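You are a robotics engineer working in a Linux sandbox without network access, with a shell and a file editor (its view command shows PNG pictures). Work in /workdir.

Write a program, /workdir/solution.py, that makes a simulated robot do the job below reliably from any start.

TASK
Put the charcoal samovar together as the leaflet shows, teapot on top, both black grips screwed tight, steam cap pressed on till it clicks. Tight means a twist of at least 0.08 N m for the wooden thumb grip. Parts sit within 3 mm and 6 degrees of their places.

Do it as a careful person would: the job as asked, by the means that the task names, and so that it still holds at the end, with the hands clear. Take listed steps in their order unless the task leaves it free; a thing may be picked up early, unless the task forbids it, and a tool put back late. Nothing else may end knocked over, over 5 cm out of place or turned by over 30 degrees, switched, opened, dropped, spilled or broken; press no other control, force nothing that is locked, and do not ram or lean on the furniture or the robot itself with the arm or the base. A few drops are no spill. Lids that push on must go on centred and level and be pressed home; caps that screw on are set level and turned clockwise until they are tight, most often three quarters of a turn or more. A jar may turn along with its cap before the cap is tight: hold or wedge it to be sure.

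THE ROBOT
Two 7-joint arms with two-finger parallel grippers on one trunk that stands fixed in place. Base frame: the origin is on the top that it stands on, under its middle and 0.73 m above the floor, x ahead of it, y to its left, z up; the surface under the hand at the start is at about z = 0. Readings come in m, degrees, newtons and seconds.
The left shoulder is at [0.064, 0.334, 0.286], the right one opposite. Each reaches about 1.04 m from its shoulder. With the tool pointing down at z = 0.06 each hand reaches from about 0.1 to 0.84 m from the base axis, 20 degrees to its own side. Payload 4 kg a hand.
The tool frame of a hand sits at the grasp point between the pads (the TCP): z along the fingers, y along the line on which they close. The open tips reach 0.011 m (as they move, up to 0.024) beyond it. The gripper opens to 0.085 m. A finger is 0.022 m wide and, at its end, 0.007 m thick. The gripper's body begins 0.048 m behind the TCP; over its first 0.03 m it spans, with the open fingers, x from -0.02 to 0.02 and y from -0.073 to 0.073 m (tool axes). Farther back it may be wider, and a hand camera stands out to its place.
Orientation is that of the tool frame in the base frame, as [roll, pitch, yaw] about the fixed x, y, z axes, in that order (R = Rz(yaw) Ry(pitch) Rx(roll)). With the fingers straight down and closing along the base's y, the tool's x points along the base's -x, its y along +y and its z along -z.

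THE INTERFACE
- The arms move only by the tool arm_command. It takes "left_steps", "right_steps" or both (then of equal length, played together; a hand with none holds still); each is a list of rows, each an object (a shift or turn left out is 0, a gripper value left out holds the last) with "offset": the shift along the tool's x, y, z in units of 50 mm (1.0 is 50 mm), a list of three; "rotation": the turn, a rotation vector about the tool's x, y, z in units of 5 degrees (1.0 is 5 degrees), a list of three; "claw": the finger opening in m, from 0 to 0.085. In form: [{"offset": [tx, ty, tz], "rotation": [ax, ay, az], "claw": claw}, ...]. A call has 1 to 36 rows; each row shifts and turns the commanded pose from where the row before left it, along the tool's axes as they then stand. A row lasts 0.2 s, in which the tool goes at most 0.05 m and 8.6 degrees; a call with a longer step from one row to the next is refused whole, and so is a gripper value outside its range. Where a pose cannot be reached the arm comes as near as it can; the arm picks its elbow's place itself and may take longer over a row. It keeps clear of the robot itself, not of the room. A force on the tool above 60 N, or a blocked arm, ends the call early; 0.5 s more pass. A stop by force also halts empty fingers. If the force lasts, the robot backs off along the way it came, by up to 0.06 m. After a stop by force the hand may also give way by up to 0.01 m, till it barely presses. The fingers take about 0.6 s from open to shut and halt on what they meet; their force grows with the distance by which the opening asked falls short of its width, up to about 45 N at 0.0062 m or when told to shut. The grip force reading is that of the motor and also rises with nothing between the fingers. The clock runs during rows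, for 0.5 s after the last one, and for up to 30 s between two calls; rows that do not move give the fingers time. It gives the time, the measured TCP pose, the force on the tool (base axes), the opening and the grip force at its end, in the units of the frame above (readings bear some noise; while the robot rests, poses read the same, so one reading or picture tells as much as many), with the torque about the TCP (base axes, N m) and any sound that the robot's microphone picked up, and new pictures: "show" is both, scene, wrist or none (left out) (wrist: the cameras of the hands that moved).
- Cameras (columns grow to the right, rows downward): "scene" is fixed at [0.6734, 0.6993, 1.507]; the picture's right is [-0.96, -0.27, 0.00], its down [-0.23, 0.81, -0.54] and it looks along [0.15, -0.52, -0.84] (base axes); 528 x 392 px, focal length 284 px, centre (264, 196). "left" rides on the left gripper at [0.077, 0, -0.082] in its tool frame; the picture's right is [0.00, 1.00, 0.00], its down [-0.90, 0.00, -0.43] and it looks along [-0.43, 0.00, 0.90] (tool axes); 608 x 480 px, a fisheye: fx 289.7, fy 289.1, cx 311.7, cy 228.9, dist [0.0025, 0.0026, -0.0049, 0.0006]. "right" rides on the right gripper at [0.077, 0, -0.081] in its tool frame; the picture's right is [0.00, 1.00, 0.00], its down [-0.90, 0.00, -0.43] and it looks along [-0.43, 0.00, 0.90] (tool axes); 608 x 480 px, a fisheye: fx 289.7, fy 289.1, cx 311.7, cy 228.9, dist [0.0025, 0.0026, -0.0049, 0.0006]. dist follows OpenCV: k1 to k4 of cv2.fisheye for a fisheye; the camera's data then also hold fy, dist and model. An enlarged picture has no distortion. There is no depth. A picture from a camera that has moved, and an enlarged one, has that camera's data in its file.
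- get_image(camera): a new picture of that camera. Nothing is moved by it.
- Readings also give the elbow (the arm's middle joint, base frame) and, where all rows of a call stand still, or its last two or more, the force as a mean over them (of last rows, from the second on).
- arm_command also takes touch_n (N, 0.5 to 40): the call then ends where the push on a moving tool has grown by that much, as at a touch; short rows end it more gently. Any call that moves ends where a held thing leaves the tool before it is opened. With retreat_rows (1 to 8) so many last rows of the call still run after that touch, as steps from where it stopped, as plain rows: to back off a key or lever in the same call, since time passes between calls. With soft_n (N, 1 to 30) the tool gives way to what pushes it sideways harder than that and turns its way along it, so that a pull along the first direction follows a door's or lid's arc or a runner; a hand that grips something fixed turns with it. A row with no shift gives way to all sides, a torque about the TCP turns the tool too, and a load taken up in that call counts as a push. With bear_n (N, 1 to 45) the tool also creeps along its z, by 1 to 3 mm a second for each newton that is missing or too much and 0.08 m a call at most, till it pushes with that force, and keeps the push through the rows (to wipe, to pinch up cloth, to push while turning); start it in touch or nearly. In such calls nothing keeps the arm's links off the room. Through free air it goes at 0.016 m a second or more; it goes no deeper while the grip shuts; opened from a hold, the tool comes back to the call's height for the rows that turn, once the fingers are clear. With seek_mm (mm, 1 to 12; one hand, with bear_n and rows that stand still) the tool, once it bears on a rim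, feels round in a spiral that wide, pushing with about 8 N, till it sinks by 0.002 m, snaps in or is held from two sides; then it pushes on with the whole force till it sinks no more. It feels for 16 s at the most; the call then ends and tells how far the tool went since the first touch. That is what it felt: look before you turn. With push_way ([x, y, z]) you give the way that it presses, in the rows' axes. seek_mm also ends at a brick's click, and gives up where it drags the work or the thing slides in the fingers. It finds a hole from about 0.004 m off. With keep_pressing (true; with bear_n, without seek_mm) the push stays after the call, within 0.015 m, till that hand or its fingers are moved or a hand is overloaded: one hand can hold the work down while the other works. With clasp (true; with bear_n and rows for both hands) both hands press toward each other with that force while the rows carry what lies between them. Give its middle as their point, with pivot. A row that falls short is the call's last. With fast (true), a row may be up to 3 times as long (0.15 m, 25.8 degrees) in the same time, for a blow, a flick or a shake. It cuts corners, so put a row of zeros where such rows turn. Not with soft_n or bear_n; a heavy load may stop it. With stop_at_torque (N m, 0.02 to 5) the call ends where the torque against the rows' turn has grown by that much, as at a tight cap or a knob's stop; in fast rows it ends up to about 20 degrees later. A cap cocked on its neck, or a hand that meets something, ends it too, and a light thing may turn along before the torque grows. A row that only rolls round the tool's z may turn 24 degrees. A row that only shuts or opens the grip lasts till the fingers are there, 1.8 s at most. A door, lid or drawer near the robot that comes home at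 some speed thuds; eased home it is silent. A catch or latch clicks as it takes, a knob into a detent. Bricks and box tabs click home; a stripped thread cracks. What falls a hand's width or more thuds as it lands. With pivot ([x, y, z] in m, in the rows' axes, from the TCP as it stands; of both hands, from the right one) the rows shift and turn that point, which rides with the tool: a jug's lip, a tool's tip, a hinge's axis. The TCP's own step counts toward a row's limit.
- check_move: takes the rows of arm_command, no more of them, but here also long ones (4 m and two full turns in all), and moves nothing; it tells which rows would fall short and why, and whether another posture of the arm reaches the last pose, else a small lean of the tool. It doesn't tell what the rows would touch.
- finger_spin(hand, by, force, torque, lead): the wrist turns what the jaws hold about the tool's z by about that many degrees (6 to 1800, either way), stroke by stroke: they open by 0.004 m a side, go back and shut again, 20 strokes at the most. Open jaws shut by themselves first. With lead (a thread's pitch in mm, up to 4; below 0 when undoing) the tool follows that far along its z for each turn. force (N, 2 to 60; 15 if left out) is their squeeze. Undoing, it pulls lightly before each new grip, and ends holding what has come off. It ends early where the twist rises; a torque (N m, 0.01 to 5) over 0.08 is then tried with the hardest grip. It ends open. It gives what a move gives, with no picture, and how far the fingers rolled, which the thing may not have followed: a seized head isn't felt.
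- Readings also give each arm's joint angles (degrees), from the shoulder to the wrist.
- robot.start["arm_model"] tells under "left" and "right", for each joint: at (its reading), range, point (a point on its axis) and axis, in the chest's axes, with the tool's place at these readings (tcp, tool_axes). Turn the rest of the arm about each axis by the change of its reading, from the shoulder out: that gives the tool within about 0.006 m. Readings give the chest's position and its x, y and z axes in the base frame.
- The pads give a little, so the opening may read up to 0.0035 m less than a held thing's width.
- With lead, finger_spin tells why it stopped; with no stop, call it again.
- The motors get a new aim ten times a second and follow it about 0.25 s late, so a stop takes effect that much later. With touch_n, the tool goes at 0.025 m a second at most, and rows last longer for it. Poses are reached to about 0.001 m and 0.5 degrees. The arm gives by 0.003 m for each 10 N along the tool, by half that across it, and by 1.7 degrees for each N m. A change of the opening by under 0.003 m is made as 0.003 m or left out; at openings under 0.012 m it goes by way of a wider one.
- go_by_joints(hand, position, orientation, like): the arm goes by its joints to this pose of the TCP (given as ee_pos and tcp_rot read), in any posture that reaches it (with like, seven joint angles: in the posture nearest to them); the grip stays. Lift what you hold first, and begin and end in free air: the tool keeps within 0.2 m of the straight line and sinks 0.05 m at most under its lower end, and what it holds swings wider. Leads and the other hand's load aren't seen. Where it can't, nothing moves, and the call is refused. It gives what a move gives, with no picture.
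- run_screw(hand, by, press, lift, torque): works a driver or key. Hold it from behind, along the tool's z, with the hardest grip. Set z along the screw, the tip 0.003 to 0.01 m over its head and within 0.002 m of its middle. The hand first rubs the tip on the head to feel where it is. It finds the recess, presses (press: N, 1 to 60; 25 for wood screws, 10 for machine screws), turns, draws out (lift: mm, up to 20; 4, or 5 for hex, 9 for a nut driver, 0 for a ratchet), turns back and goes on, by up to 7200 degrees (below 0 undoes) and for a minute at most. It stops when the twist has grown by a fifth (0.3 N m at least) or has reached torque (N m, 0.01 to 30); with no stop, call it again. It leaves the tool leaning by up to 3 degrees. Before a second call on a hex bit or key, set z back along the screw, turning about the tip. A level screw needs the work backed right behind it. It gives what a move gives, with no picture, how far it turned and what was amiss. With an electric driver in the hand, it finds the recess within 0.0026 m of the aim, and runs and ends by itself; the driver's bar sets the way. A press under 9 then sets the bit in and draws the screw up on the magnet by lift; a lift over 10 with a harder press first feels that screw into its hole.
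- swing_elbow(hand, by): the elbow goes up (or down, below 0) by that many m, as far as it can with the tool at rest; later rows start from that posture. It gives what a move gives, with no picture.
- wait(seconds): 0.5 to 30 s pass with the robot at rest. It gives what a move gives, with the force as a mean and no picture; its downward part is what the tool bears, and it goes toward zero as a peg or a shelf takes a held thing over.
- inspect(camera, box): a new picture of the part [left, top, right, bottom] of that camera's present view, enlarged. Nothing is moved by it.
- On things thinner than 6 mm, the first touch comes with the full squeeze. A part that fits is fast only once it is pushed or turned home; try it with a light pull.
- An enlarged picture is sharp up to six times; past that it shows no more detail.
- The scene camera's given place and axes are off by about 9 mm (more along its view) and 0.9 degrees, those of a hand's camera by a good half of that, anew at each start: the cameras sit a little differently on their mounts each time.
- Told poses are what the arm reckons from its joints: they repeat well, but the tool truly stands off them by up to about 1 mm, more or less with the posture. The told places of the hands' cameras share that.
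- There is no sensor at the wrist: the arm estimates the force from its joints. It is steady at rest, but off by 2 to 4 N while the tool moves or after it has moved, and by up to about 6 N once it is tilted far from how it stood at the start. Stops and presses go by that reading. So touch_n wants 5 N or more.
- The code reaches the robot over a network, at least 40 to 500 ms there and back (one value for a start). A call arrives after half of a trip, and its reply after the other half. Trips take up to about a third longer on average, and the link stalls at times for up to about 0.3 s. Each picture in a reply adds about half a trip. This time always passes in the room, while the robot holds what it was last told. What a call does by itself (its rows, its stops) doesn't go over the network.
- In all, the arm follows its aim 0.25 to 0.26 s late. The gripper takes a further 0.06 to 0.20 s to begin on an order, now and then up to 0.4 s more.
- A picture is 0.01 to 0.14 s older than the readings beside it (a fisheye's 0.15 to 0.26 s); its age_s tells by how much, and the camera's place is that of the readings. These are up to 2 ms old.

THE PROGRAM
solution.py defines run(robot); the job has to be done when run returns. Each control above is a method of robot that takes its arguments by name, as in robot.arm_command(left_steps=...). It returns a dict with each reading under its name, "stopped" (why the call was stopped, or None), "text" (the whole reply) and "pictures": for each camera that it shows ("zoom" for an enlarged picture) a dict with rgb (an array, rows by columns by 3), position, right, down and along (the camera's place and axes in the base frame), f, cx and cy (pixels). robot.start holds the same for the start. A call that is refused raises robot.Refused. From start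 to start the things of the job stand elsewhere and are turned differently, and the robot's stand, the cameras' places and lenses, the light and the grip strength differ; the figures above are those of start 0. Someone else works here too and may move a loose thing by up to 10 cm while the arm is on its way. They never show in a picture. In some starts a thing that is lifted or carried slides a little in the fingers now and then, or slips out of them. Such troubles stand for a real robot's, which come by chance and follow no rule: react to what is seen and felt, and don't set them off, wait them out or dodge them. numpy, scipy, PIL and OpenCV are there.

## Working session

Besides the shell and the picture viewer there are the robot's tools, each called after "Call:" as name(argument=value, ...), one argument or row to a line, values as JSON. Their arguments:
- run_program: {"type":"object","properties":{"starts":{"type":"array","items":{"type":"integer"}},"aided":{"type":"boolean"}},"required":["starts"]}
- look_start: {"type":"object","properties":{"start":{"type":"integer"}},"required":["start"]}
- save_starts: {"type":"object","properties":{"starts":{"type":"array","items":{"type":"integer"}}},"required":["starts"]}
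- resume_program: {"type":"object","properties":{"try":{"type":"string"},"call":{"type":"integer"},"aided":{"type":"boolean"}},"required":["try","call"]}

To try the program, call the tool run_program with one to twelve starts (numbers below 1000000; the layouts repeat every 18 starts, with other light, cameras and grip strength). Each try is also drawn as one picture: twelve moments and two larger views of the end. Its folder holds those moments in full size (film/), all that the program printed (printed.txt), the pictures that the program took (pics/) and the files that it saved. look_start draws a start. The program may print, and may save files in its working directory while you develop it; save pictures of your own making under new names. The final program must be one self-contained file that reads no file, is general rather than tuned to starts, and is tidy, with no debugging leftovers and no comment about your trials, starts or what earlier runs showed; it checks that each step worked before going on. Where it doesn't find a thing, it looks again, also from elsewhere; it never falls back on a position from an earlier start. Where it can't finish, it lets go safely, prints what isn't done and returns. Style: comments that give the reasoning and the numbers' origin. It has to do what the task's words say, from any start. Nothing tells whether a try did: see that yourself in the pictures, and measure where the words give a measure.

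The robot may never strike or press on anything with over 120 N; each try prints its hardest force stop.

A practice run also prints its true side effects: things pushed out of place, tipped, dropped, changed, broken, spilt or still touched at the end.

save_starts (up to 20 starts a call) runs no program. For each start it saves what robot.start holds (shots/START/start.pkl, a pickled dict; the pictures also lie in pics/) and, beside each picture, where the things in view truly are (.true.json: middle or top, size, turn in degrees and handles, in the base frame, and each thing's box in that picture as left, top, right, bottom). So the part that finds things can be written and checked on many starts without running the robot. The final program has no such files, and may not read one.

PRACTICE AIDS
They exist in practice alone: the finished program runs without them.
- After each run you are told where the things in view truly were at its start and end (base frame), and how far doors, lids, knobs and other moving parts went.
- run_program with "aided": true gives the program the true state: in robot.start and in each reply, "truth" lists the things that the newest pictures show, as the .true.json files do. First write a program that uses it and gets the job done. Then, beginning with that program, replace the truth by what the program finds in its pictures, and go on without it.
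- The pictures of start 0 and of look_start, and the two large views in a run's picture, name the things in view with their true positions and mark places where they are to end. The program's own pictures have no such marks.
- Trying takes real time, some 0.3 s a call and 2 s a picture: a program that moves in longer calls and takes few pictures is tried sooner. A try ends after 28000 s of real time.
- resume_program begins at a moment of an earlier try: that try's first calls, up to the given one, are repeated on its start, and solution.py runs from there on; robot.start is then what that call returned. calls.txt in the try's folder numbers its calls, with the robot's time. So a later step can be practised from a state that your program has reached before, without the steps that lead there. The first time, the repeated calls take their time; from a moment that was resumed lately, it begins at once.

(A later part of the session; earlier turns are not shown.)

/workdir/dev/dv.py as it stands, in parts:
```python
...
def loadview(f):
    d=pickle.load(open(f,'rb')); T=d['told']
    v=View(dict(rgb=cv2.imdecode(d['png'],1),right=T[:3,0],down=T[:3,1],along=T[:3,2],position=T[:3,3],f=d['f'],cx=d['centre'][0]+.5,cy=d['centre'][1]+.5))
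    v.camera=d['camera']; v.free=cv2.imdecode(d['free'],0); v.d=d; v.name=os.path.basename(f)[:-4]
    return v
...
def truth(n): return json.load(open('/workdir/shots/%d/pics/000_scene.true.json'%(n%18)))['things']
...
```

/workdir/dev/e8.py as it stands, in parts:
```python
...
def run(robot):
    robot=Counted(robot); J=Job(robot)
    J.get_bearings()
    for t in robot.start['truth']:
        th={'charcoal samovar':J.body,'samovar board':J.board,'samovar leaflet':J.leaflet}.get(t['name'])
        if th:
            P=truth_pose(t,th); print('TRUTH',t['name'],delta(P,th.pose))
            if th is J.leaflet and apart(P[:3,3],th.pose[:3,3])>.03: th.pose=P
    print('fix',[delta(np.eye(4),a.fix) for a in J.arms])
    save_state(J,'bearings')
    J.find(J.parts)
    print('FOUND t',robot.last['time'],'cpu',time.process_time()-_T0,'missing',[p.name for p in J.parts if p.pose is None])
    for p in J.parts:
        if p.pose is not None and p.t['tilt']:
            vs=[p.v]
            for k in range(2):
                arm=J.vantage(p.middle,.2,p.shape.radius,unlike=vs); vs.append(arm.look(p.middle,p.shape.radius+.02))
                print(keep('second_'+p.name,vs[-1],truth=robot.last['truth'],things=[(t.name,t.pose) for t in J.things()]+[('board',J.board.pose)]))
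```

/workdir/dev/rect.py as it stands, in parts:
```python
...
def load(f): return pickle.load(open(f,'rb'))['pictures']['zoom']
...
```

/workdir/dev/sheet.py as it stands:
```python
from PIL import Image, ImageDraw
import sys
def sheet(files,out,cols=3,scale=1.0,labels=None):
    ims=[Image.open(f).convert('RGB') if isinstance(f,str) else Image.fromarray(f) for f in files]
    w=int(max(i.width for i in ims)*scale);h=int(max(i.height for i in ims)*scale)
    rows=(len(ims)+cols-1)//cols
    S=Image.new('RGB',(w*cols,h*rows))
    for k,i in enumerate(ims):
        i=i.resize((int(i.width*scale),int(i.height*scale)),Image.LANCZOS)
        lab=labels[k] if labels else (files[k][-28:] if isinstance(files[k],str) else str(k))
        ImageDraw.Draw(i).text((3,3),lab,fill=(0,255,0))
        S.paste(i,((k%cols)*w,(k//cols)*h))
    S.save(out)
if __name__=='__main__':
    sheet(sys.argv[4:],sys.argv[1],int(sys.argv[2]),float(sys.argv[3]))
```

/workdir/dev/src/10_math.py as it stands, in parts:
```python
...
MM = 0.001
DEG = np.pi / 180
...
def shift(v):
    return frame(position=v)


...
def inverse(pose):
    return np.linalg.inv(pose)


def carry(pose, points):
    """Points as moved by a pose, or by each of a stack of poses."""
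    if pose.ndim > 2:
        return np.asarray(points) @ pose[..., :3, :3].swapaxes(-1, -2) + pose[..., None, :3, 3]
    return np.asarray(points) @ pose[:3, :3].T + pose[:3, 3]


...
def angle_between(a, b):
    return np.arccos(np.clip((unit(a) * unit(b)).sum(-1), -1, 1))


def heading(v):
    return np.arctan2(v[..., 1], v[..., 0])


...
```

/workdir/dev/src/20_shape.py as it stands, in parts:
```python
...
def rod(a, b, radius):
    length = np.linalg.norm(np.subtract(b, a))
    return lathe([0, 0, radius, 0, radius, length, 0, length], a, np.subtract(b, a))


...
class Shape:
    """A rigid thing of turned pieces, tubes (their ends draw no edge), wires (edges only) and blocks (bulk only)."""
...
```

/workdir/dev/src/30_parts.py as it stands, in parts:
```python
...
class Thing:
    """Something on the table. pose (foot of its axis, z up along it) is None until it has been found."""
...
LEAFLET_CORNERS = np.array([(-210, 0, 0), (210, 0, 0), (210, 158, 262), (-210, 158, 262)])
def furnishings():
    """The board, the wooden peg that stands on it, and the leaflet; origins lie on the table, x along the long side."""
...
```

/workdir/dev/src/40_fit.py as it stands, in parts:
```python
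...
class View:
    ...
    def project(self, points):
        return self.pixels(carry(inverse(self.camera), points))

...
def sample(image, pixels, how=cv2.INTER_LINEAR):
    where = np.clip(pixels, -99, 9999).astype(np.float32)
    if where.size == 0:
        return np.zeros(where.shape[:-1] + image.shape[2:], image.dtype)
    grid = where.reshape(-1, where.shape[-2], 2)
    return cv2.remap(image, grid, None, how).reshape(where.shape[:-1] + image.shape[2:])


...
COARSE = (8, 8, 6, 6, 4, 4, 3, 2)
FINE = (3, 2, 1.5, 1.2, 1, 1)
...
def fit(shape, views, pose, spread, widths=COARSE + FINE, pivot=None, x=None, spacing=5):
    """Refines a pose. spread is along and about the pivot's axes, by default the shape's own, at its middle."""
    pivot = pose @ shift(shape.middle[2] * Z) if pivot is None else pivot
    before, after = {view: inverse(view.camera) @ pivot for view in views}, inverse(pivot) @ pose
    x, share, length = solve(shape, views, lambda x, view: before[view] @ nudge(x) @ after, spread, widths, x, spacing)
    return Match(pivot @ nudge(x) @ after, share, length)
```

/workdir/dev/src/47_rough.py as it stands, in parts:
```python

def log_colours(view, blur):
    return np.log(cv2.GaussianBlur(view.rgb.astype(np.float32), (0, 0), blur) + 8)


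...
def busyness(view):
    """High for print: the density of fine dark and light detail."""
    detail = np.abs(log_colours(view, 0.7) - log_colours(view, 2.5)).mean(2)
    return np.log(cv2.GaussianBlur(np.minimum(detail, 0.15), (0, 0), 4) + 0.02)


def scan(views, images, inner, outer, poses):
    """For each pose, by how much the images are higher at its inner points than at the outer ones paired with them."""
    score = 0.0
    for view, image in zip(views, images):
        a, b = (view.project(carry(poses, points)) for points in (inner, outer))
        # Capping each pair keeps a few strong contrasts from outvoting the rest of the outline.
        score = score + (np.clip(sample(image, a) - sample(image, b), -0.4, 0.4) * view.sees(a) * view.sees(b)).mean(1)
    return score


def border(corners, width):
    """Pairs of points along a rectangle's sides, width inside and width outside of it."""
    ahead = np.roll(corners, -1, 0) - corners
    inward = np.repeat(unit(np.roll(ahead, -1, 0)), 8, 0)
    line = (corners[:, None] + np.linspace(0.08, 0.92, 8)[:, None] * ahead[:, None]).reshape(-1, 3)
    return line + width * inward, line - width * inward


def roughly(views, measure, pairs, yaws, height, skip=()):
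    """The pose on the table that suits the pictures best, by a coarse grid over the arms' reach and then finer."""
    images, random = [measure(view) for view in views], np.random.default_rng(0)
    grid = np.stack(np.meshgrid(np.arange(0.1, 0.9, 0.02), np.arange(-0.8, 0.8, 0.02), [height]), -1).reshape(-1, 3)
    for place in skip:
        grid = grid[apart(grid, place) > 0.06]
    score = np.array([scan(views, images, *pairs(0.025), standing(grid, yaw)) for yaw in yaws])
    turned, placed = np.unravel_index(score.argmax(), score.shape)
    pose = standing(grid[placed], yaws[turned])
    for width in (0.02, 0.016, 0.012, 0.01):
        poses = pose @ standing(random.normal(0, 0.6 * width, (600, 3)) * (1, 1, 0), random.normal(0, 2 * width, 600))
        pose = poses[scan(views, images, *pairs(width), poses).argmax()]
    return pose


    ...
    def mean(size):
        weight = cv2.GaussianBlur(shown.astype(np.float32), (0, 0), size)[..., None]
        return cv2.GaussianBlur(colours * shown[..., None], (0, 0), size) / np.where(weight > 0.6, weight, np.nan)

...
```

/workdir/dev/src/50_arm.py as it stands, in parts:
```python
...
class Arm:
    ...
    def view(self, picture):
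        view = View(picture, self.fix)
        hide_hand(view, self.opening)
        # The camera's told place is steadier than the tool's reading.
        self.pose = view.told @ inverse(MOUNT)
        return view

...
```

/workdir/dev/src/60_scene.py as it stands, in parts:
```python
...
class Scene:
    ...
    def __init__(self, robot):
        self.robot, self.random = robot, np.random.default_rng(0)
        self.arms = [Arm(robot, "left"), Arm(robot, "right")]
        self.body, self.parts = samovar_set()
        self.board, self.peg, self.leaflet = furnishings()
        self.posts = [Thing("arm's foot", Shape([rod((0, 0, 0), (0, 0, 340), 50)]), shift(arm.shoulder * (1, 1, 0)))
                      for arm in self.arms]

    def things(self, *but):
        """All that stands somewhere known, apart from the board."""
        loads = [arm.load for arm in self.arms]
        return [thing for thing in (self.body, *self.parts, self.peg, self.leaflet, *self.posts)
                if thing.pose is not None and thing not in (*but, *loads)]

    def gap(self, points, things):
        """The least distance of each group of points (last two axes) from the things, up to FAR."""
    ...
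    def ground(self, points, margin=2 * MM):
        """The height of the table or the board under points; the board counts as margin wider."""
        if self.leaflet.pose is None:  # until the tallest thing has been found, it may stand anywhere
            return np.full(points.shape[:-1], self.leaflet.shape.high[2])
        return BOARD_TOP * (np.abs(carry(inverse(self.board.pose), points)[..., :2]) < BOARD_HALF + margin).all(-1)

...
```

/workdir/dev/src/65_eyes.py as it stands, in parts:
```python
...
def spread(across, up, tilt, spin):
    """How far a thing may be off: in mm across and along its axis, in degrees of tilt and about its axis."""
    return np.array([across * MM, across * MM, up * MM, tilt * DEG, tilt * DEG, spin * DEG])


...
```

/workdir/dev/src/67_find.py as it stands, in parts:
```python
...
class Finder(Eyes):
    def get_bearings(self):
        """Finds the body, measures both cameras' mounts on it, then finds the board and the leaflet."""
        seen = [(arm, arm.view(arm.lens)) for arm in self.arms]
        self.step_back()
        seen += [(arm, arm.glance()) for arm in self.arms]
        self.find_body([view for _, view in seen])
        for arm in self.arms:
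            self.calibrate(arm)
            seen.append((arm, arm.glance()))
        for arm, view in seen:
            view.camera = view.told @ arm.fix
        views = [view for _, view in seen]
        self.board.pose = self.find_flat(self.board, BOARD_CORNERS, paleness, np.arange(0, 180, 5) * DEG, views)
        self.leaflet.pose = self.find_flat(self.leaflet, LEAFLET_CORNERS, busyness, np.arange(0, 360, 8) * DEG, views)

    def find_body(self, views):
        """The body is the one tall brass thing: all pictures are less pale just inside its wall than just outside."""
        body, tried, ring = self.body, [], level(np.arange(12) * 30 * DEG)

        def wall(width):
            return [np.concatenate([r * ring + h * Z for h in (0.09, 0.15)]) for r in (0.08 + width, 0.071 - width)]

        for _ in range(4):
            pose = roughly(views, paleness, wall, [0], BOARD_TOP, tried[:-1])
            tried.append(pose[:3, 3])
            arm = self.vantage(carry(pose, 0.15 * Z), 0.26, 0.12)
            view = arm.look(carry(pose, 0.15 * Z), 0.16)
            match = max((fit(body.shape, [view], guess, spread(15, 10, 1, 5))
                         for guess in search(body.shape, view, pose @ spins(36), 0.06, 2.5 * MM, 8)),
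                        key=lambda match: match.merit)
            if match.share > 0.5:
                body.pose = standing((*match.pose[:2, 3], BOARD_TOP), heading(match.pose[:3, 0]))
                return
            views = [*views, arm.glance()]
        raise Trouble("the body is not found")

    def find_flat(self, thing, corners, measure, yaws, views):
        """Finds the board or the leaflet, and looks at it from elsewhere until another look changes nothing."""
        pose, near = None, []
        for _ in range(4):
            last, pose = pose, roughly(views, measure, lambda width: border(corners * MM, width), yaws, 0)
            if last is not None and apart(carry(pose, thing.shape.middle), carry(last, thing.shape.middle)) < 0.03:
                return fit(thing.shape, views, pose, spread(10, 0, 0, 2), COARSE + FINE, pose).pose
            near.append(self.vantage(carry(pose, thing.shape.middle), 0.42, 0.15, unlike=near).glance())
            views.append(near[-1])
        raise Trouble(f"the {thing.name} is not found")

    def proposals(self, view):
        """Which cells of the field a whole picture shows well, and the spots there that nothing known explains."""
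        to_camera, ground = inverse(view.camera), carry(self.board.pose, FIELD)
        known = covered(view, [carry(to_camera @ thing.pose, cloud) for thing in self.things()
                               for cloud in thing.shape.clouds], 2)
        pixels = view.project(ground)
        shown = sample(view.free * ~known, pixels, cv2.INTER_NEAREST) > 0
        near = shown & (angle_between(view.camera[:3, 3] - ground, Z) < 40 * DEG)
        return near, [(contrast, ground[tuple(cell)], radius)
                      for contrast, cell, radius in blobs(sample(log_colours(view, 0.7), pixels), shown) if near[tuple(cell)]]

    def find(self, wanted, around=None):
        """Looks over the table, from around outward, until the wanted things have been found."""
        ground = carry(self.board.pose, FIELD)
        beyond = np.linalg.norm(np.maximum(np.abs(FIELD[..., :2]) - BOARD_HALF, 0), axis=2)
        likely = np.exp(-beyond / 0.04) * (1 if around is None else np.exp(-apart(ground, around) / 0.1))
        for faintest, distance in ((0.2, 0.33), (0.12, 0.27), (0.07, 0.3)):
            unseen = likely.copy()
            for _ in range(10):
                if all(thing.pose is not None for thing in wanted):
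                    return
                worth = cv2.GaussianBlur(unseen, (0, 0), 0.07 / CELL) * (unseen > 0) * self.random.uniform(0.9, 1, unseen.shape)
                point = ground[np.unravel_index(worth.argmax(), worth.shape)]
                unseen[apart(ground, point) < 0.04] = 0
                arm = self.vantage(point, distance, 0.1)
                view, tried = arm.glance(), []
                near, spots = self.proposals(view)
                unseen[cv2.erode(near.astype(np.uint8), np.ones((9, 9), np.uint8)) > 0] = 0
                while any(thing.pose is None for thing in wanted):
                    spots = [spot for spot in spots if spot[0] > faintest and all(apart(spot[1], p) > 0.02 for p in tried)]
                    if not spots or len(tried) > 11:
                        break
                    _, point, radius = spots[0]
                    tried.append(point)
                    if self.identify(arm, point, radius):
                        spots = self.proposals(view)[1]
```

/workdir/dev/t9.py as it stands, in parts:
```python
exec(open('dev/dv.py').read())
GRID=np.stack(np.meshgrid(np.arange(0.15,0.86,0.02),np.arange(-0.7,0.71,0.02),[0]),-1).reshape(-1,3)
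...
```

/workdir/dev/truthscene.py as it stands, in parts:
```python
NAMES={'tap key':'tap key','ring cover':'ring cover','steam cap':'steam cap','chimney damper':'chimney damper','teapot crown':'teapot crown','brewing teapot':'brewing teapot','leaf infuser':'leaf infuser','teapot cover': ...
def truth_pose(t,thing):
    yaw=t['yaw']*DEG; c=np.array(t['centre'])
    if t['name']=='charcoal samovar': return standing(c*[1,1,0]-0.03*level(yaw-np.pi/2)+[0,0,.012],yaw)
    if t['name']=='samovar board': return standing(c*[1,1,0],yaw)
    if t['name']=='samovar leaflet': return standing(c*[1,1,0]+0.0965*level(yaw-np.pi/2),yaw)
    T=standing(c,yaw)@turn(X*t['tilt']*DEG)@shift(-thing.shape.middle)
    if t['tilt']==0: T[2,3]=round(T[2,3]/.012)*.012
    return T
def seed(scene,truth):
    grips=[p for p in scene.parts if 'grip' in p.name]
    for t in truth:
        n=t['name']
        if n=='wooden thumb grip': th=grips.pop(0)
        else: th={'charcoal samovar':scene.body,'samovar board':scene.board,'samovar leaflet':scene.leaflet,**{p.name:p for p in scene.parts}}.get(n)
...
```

```bash
cd /workdir; head -38 runs/016_start2/printed.txt | cut -c1-150; grep -h "TRUTH\|fix" runs/016_start3/printed.txt; python dev/sheet.py viz/s.png 6 0.33 runs/016_start2/*spot.jpg runs/016_start3/*spot.jpg
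```

```text
t 32 VANTAGE right pt [ 0.49 -0.03  0.16] d 0.26 slant 2 lean 2 roll -41 cpu 0.1
  005_samovar_body share 0.73 len 2241 d [0.6 0.8 4.9] [0.2 0.  0.8]
  006_samovar_body share 0.70 len 2128 d [-2.7  4.7  5.1] [-0.1  0.1  0.8]
  007_samovar_body share 0.78 len 2345 d [-3.7  5.5  4.7] [-0.1  0.   1. ]
  008_samovar_body share 0.79 len 2457 d [-6.9  1.   4.9] [-0.  -0.1  0.9]
  010_samovar_body share 0.81 len 2439 d [ 0.  -3.3 -4. ] [ 0.2  0.2 -0.5]
  011_samovar_body share 0.82 len 2448 d [ 2.6  0.3 -3.2] [-0.1  0.  -0.3]
  012_samovar_body share 0.78 len 2600 d [ 3.3  0.8 -3.9] [-0.4 -0.1 -0.5]
  013_samovar_body share 0.78 len 2639 d [-0.9  2.7 -3.3] [-0.  -0.4 -0.4]
t 85 VANTAGE right pt [ 0.46 -0.04  0.01] d 0.41 slant 24 lean 23 roll 69 cpu 0.2
t 97 VANTAGE right pt [ 0.41 -0.48  0.12] d 0.38 slant 1 lean 12 roll 79 cpu 0.1
TRUTH charcoal samovar [1. 1. 0.] [0.  0.  0.3]
TRUTH samovar leaflet [-5.4 -2.4  0. ] [0.  0.  0.6]
TRUTH samovar board [0.9 1.3 0. ] [0. 0. 0.]
fix ['[-0.4  1.6  6.2] [ 0.1 -0.1  0.4]', '[-3.3 -1.1 -4.4] [-0.   0.5 -0.2]']
t 106 VANTAGE right pt [ 0.54 -0.12  0.02] d 0.31 slant 15 lean 7 roll 35 cpu 0.2
   spots 0.74/18 0.55/72 0.51/12 0.46/44 0.46/28 0.46/8 0.46/28 0.44/28
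   018_spot ring cover off 6 0
   spots 0.46/8 0.38/12 0.35/8 0.32/18 0.30/12 0.27/18 0.23/8 0.21/28
   019_spot chimney damper off 14 0
   spots 0.38/12 0.35/8 0.32/18 0.30/12 0.27/18 0.23/8 0.21/28 0.19/72
   020_spot nothing [ 0.65 -0.09  0.02]
   021_spot wooden thumb grip off 4 0
   spots 0.38/12 0.35/8 0.32/18 0.21/28 0.19/72 0.19/72 0.17/44 0.16/44
t 112 VANTAGE right pt [0.31 0.11 0.02] d 0.30 slant 2 lean 8 roll 14 cpu 0.1
   spots 0.68/28 0.67/44 0.59/28 0.58/18 0.57/12 0.54/44 0.53/18 0.50/12
   023_spot brewing teapot off 21 0
   spots 0.59/28 0.58/18 0.57/12 0.54/44 0.50/12 0.46/8 0.45/8 0.43/8
   024_spot teapot crown off 27 0
   spots 0.32/12 0.29/18 0.29/18 0.28/8 0.24/28 0.21/44 0.19/12 0.19/12
   025_spot teapot cover off 24 32
   spots 0.29/18 0.24/28 0.22/8 0.21/44 0.19/12 0.19/12 0.18/12 0.18/72
   026_spot leaf infuser off 20 0
   spots 0.22/8 0.21/44 0.19/28 0.18/12 0.18/72 0.18/44 0.17/28 0.17/44
   027_spot nothing [0.08 0.16 0.02]
t 120 VANTAGE right pt [ 0.57 -0.    0.02] d 0.31 slant 15 lean 9 roll -24 cpu 0.2
   spots 0.81/8 0.65/12 0.51/8 0.46/12 0.42/18 0.31/18 0.25/12 0.22/18
   029_spot tap key off 3 0
TRUTH charcoal samovar [0.  0.9 0. ] [ 0.   0.  -0.2]
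TRUTH samovar leaflet [210.2 -69.8   0. ] [  0.    0.  -47.4]
TRUTH samovar board [1.6 0.2 0. ] [ 0.   0.  -0.4]
fix ['[-4.1  1.3  2.2] [ 0.1 -0.2 -0.3]', '[-3.5  4.5  1.1] [-0.1 -0.1 -0.2]']
```

View /workdir/viz/s.png

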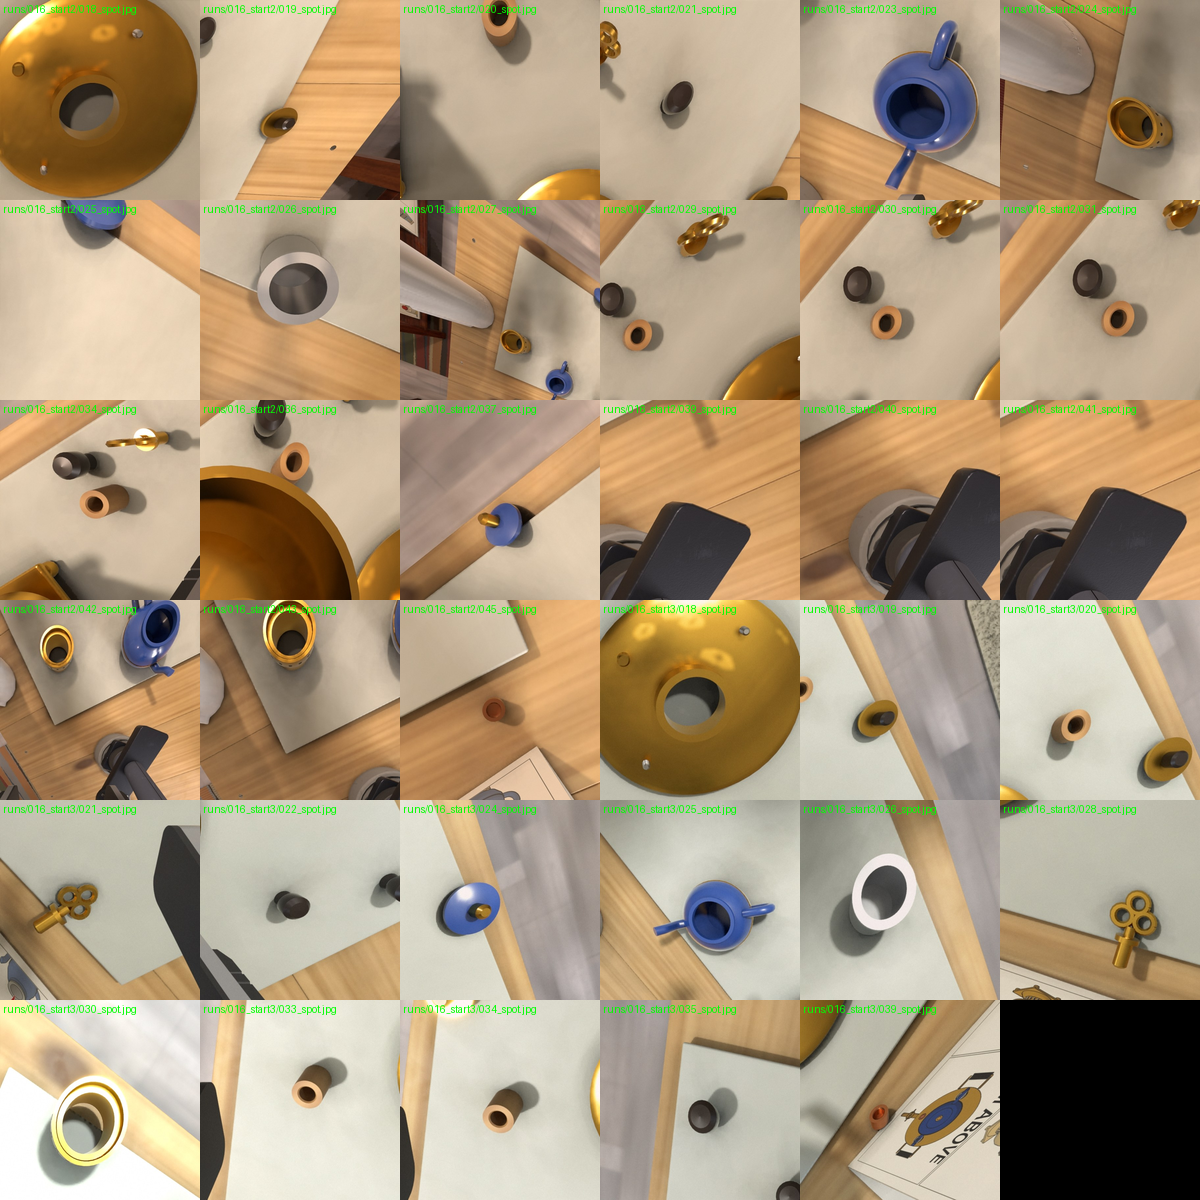

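```bash
cd /workdir && export OMP_NUM_THREADS=1 && python - <<'E'
s=open('dev/dv.py').read()
s=s.replace("v.camera=d['camera'];","v.dist=d.get('dist'); v.scale=d.get('scale',v.scale); v.camera=d['camera'];")
open('dev/dv.py','w').write(s)
E
cat > dev/t10.py <<'E'
exec(open('dev/dv.py').read())
run=sys.argv[1]; n=int(run.split('start')[1])
st=pickle.load(open(glob.glob('runs/%s/state*bearings.pkl'%run)[0],'rb'))
views=[loadview(f) for f in sorted(glob.glob('runs/%s/*glance*.pkl'%run))[:8]]
for v in views: v.camera=v.told@st['fix']['right' in v.name]
P=truth_pose([t for t in truth(n) if 'leaflet' in t['name']][0],None)
Q=roughly(views,busyness,lambda w:border(LEAFLET_CORNERS*MM,w),np.arange(0,360,8)*DEG,0)
ims=[]
for v in views:
    im=np.repeat(np.clip((busyness(v)+4)*120,0,255).astype(np.uint8)[...,None],3,2)//2+v.rgb//2*v.free[...,None]
    for T,c in((P,(0,255,0)),(Q,(255,0,0))):
        for a,b in zip(LEAFLET_CORNERS*MM,np.roll(LEAFLET_CORNERS*MM,1,0)):
            for q in v.project(carry(T,np.linspace(a,b,30))): cv2.circle(im,q.astype(int),2,c,-1)
    ims.append(im); print(v.name,[scan([v],[busyness(v)],*border(LEAFLET_CORNERS*MM,w),np.array([P,Q])) for w in(.025,.012)])
sheet(ims,'viz/s.png',4,.6)
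E
python dev/t10.py 016_start3
```

```text
001_glance_left [array([0.0475, 0.0723], dtype=float32), array([0.048 , 0.0718], dtype=float32)]
002_glance_right [array([0.0473, 0.1047], dtype=float32), array([0.0455, 0.0533], dtype=float32)]
003_glance_left [array([0.0691, 0.1082], dtype=float32), array([0.0308, 0.083 ], dtype=float32)]
004_glance_right [array([ 0.0545, -0.0001], dtype=float32), array([0.0255, 0.0506], dtype=float32)]
009_glance_left [array([0.0242, 0.1229], dtype=float32), array([0.0539, 0.098 ], dtype=float32)]
014_glance_right [array([0.0215, 0.1199], dtype=float32), array([0.05 , 0.096], dtype=float32)]
015_glance_right [array([0.0019, 0.0608], dtype=float32), array([-0.0069,  0.044 ], dtype=float32)]
016_glance_right [array([0.0263, 0.0356], dtype=float32), array([-0.0251,  0.0648], dtype=float32)]
```

View /workdir/viz/s.png

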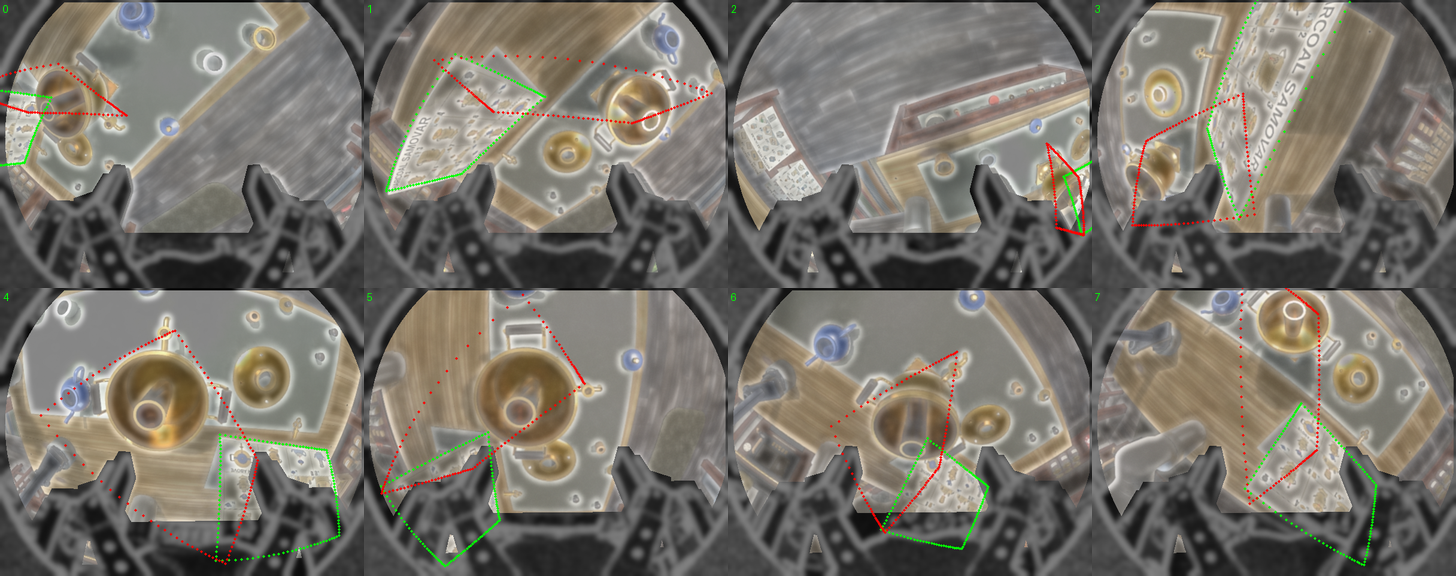

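```bash
cd /workdir && export OMP_NUM_THREADS=1 && cat > dev/t11.py <<'E'
exec(open('dev/dv.py').read())
def corner(view):
    grey=log_colours(view,0.7).mean(2); gx,gy=np.gradient(grey)
    size=np.hypot(gx,gy); k=np.minimum(size,.08)/(size+1e-6)*view.free; gx,gy=gx*k,gy*k
    xx,xy,yy=(cv2.GaussianBlur(v.astype(np.float32),(0,0),5) for v in(gx*gx,gx*gy,gy*gy))
    return np.sqrt(np.maximum((xx+yy)/2-np.hypot((xx-yy)/2,xy),0))
run=sys.argv[1]
views=[loadview(f) for f in sorted(glob.glob('runs/%s/*glance*.pkl'%run))[:8]]
ims=[]
for v in (views[1],views[3],views[4],views[7]):
    ims.append(np.repeat(np.clip(corner(v)*8000,0,255).astype(np.uint8)[...,None],3,2))
for v in (views[1],views[3],views[4],views[7]):
    c=cv2.morphologyEx(v.rgb,cv2.MORPH_CLOSE,cv2.getStructuringElement(cv2.MORPH_ELLIPSE,(25,25))); t=np.log(cv2.GaussianBlur(c.astype(np.float32),(0,0),1.5)+8)
    ims.append(np.repeat(np.clip((t[...,2]-.8*t[...,0]-.2)*250,0,255).astype(np.uint8)[...,None],3,2))
sheet(ims,'viz/s.png',4,.55)
E
python dev/t11.py 016_start3
```

```text
(no output)
```

View /workdir/viz/s.png

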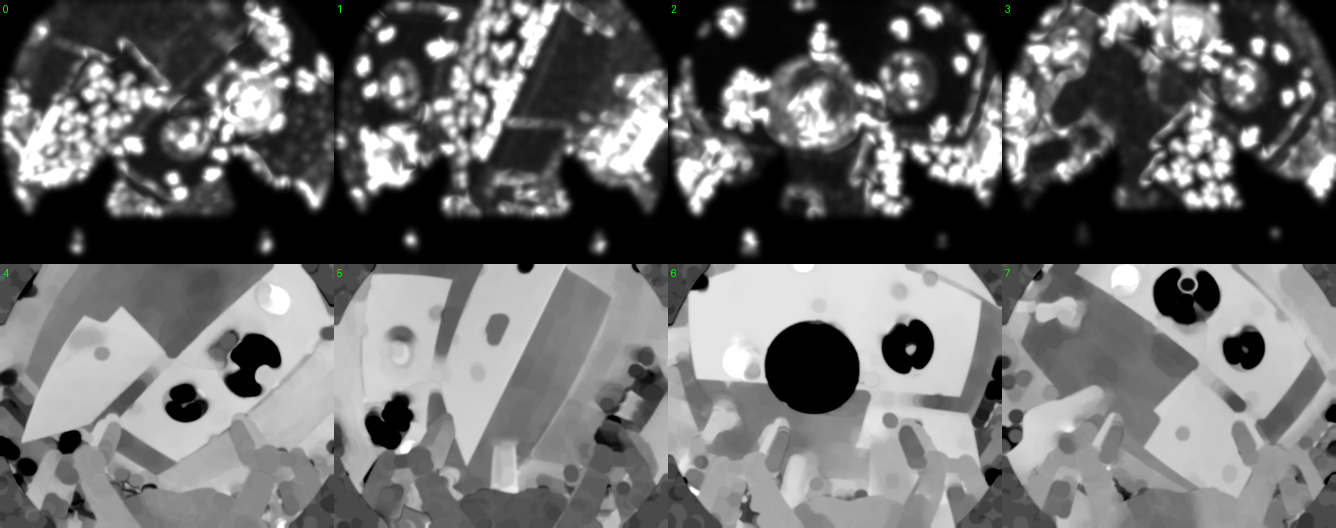

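```bash
cd /workdir && export OMP_NUM_THREADS=1 && python - <<'E'
import re
def sub(f,a,b):
    s=open(f).read(); assert s.count(a)==1,(f,a,s.count(a)); open(f,'w').write(s.replace(a,b))
f='dev/src/47_rough.py'
s=open(f).read()
i,j=s.index('def log_colours'),s.index('def scan')
s=s[:i]+'''def log_colours(rgb, blur):
    return np.log(cv2.GaussianBlur(rgb.astype(np.float32), (0, 0), blur) + 8)


def paleness(view):
    """High for board and paper, middling for wood, low for brass, in light or shadow. Print is closed over first."""
    closed = cv2.morphologyEx(view.rgb, cv2.MORPH_CLOSE, cv2.getStructuringElement(cv2.MORPH_ELLIPSE, (19, 19)))
    return log_colours(closed, 1.5) @ np.float32([-0.85, 0, 1])


'''+s[j:]
s=s.replace('def roughly(views, measure, pairs','def roughly(views, pairs').replace('[measure(view) for view in views]','[paleness(view) for view in views]')
s=s.replace('-0.4, 0.4)','-0.1, 0.2)')
open(f,'w').write(s)
f='dev/src/67_find.py'
s=open(f).read()
s=s.replace('CORNERS, paleness, ','CORNERS, ').replace('CORNERS, busyness, ','CORNERS, ').replace('roughly(views, paleness, ','roughly(views, ').replace('corners, measure, yaws','corners, yaws').replace('roughly(views, measure, ','roughly(views, ')
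s=s.replace('log_colours(view, 0.7)','log_colours(view.rgb, 0.7)')
s=s.replace('''        near = shown & (angle_between(view.camera[:3, 3] - ground, Z) < 40 * DEG)
''','''        # A spot near the picture's border or the fingers is left for a view that shows the whole of it.
        whole = sample(cv2.erode(view.free, np.ones((41, 41), np.uint8)), pixels, cv2.INTER_NEAREST) > 0
        near = shown & whole & (angle_between(view.camera[:3, 3] - ground, Z) < 40 * DEG)
''')
s=s.replace('''                worth = cv2''','''                taken = self.gap(ground[::4, ::4, None] + np.outer([0, 0.06, 0.12], Z), self.things()) < 0.02
                unseen *= ~np.kron(taken, np.ones((4, 4), bool))[:len(unseen)]
                worth = cv2''')
s=s.replace("unseen[cv2.erode(near.astype(np.uint8), np.ones((9, 9), np.uint8)) > 0] = 0","unseen[near] = 0")
open(f,'w').write(s)
sub('dev/src/60_scene.py','''        self.posts = [Thing("arm's foot", Shape([rod((0, 0, 0), (0, 0, 340), 50)]), shift(arm.shoulder * (1, 1, 0)))
                      for arm in self.arms]
''','''        # The robot's own feet: one under each shoulder, and its mast at the origin.
        self.posts = [Thing("post", Shape([rod((0, 0, 0), (0, 0, 340), 52)]), shift(place * (1, 1, 0)))
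                      for place in (np.zeros(3), *(arm.shoulder for arm in self.arms))]
''')
s=open('dev/hooks.py').read()
s=s.replace("_N=[0];","_LOG=open('log.txt','w'); _print=print\ndef print(*a): _print(*a,file=_LOG,flush=True)\n_N=[0];")
open('dev/hooks.py','w').write(s)
sub('dev/e8.py',"robot.last['time']","max(a.reply['time'] for a in J.arms)")
E
cat > dev/t10.py <<'E'
exec(open('dev/dv.py').read())
B=dict(zip('bpl',furnishings()))
for run in sys.argv[1:]:
  n=int(run.split('start')[1])
  st=pickle.load(open(glob.glob('%s/state*bearings.pkl'%run)[0],'rb'))
  views=[loadview(f) for f in sorted(glob.glob('%s/*glance*.pkl'%run))[:8]]
  for v in views: v.camera=v.told@st['fix']['right' in v.name]
  P=[truth_pose(t,None) for t in views[0].d['truth'] if 'leaflet' in t['name']][0]
  out=[]
  for k in (6,7,8):
    Q=roughly(views[:k],lambda w:border(LEAFLET_CORNERS*MM,w),np.arange(0,360,8)*DEG,0); d=inverse(P)@Q
    out.append('%4.0f %4.0f %4.0f |'%(d[0,3]*1e3,d[1,3]*1e3,heading(d[:3,0])/DEG))
  m=fit(B['l'].shape,views,Q,spread(10,0,0,2),COARSE+FINE,Q); d=inverse(P)@m.pose
  print(run,*out,'fit %4.0f %4.0f %4.0f %.2f'%(d[0,3]*1e3,d[1,3]*1e3,heading(d[:3,0])/DEG,m.share))
E
python dev/t10.py runs/016_start2 runs/016_start3; dev/build.sh dev/truthscene.py dev/hooks.py dev/e8.py
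```

```text
runs/016_start2    3   -4    1 |    4   -3    1 |    8   -3    1 | fit    1   -2    1 0.45
runs/016_start3    5   -3    1 |    7   -2    1 |   11   -4    1 | fit    1   -4    1 0.43
1434 solution.py
```

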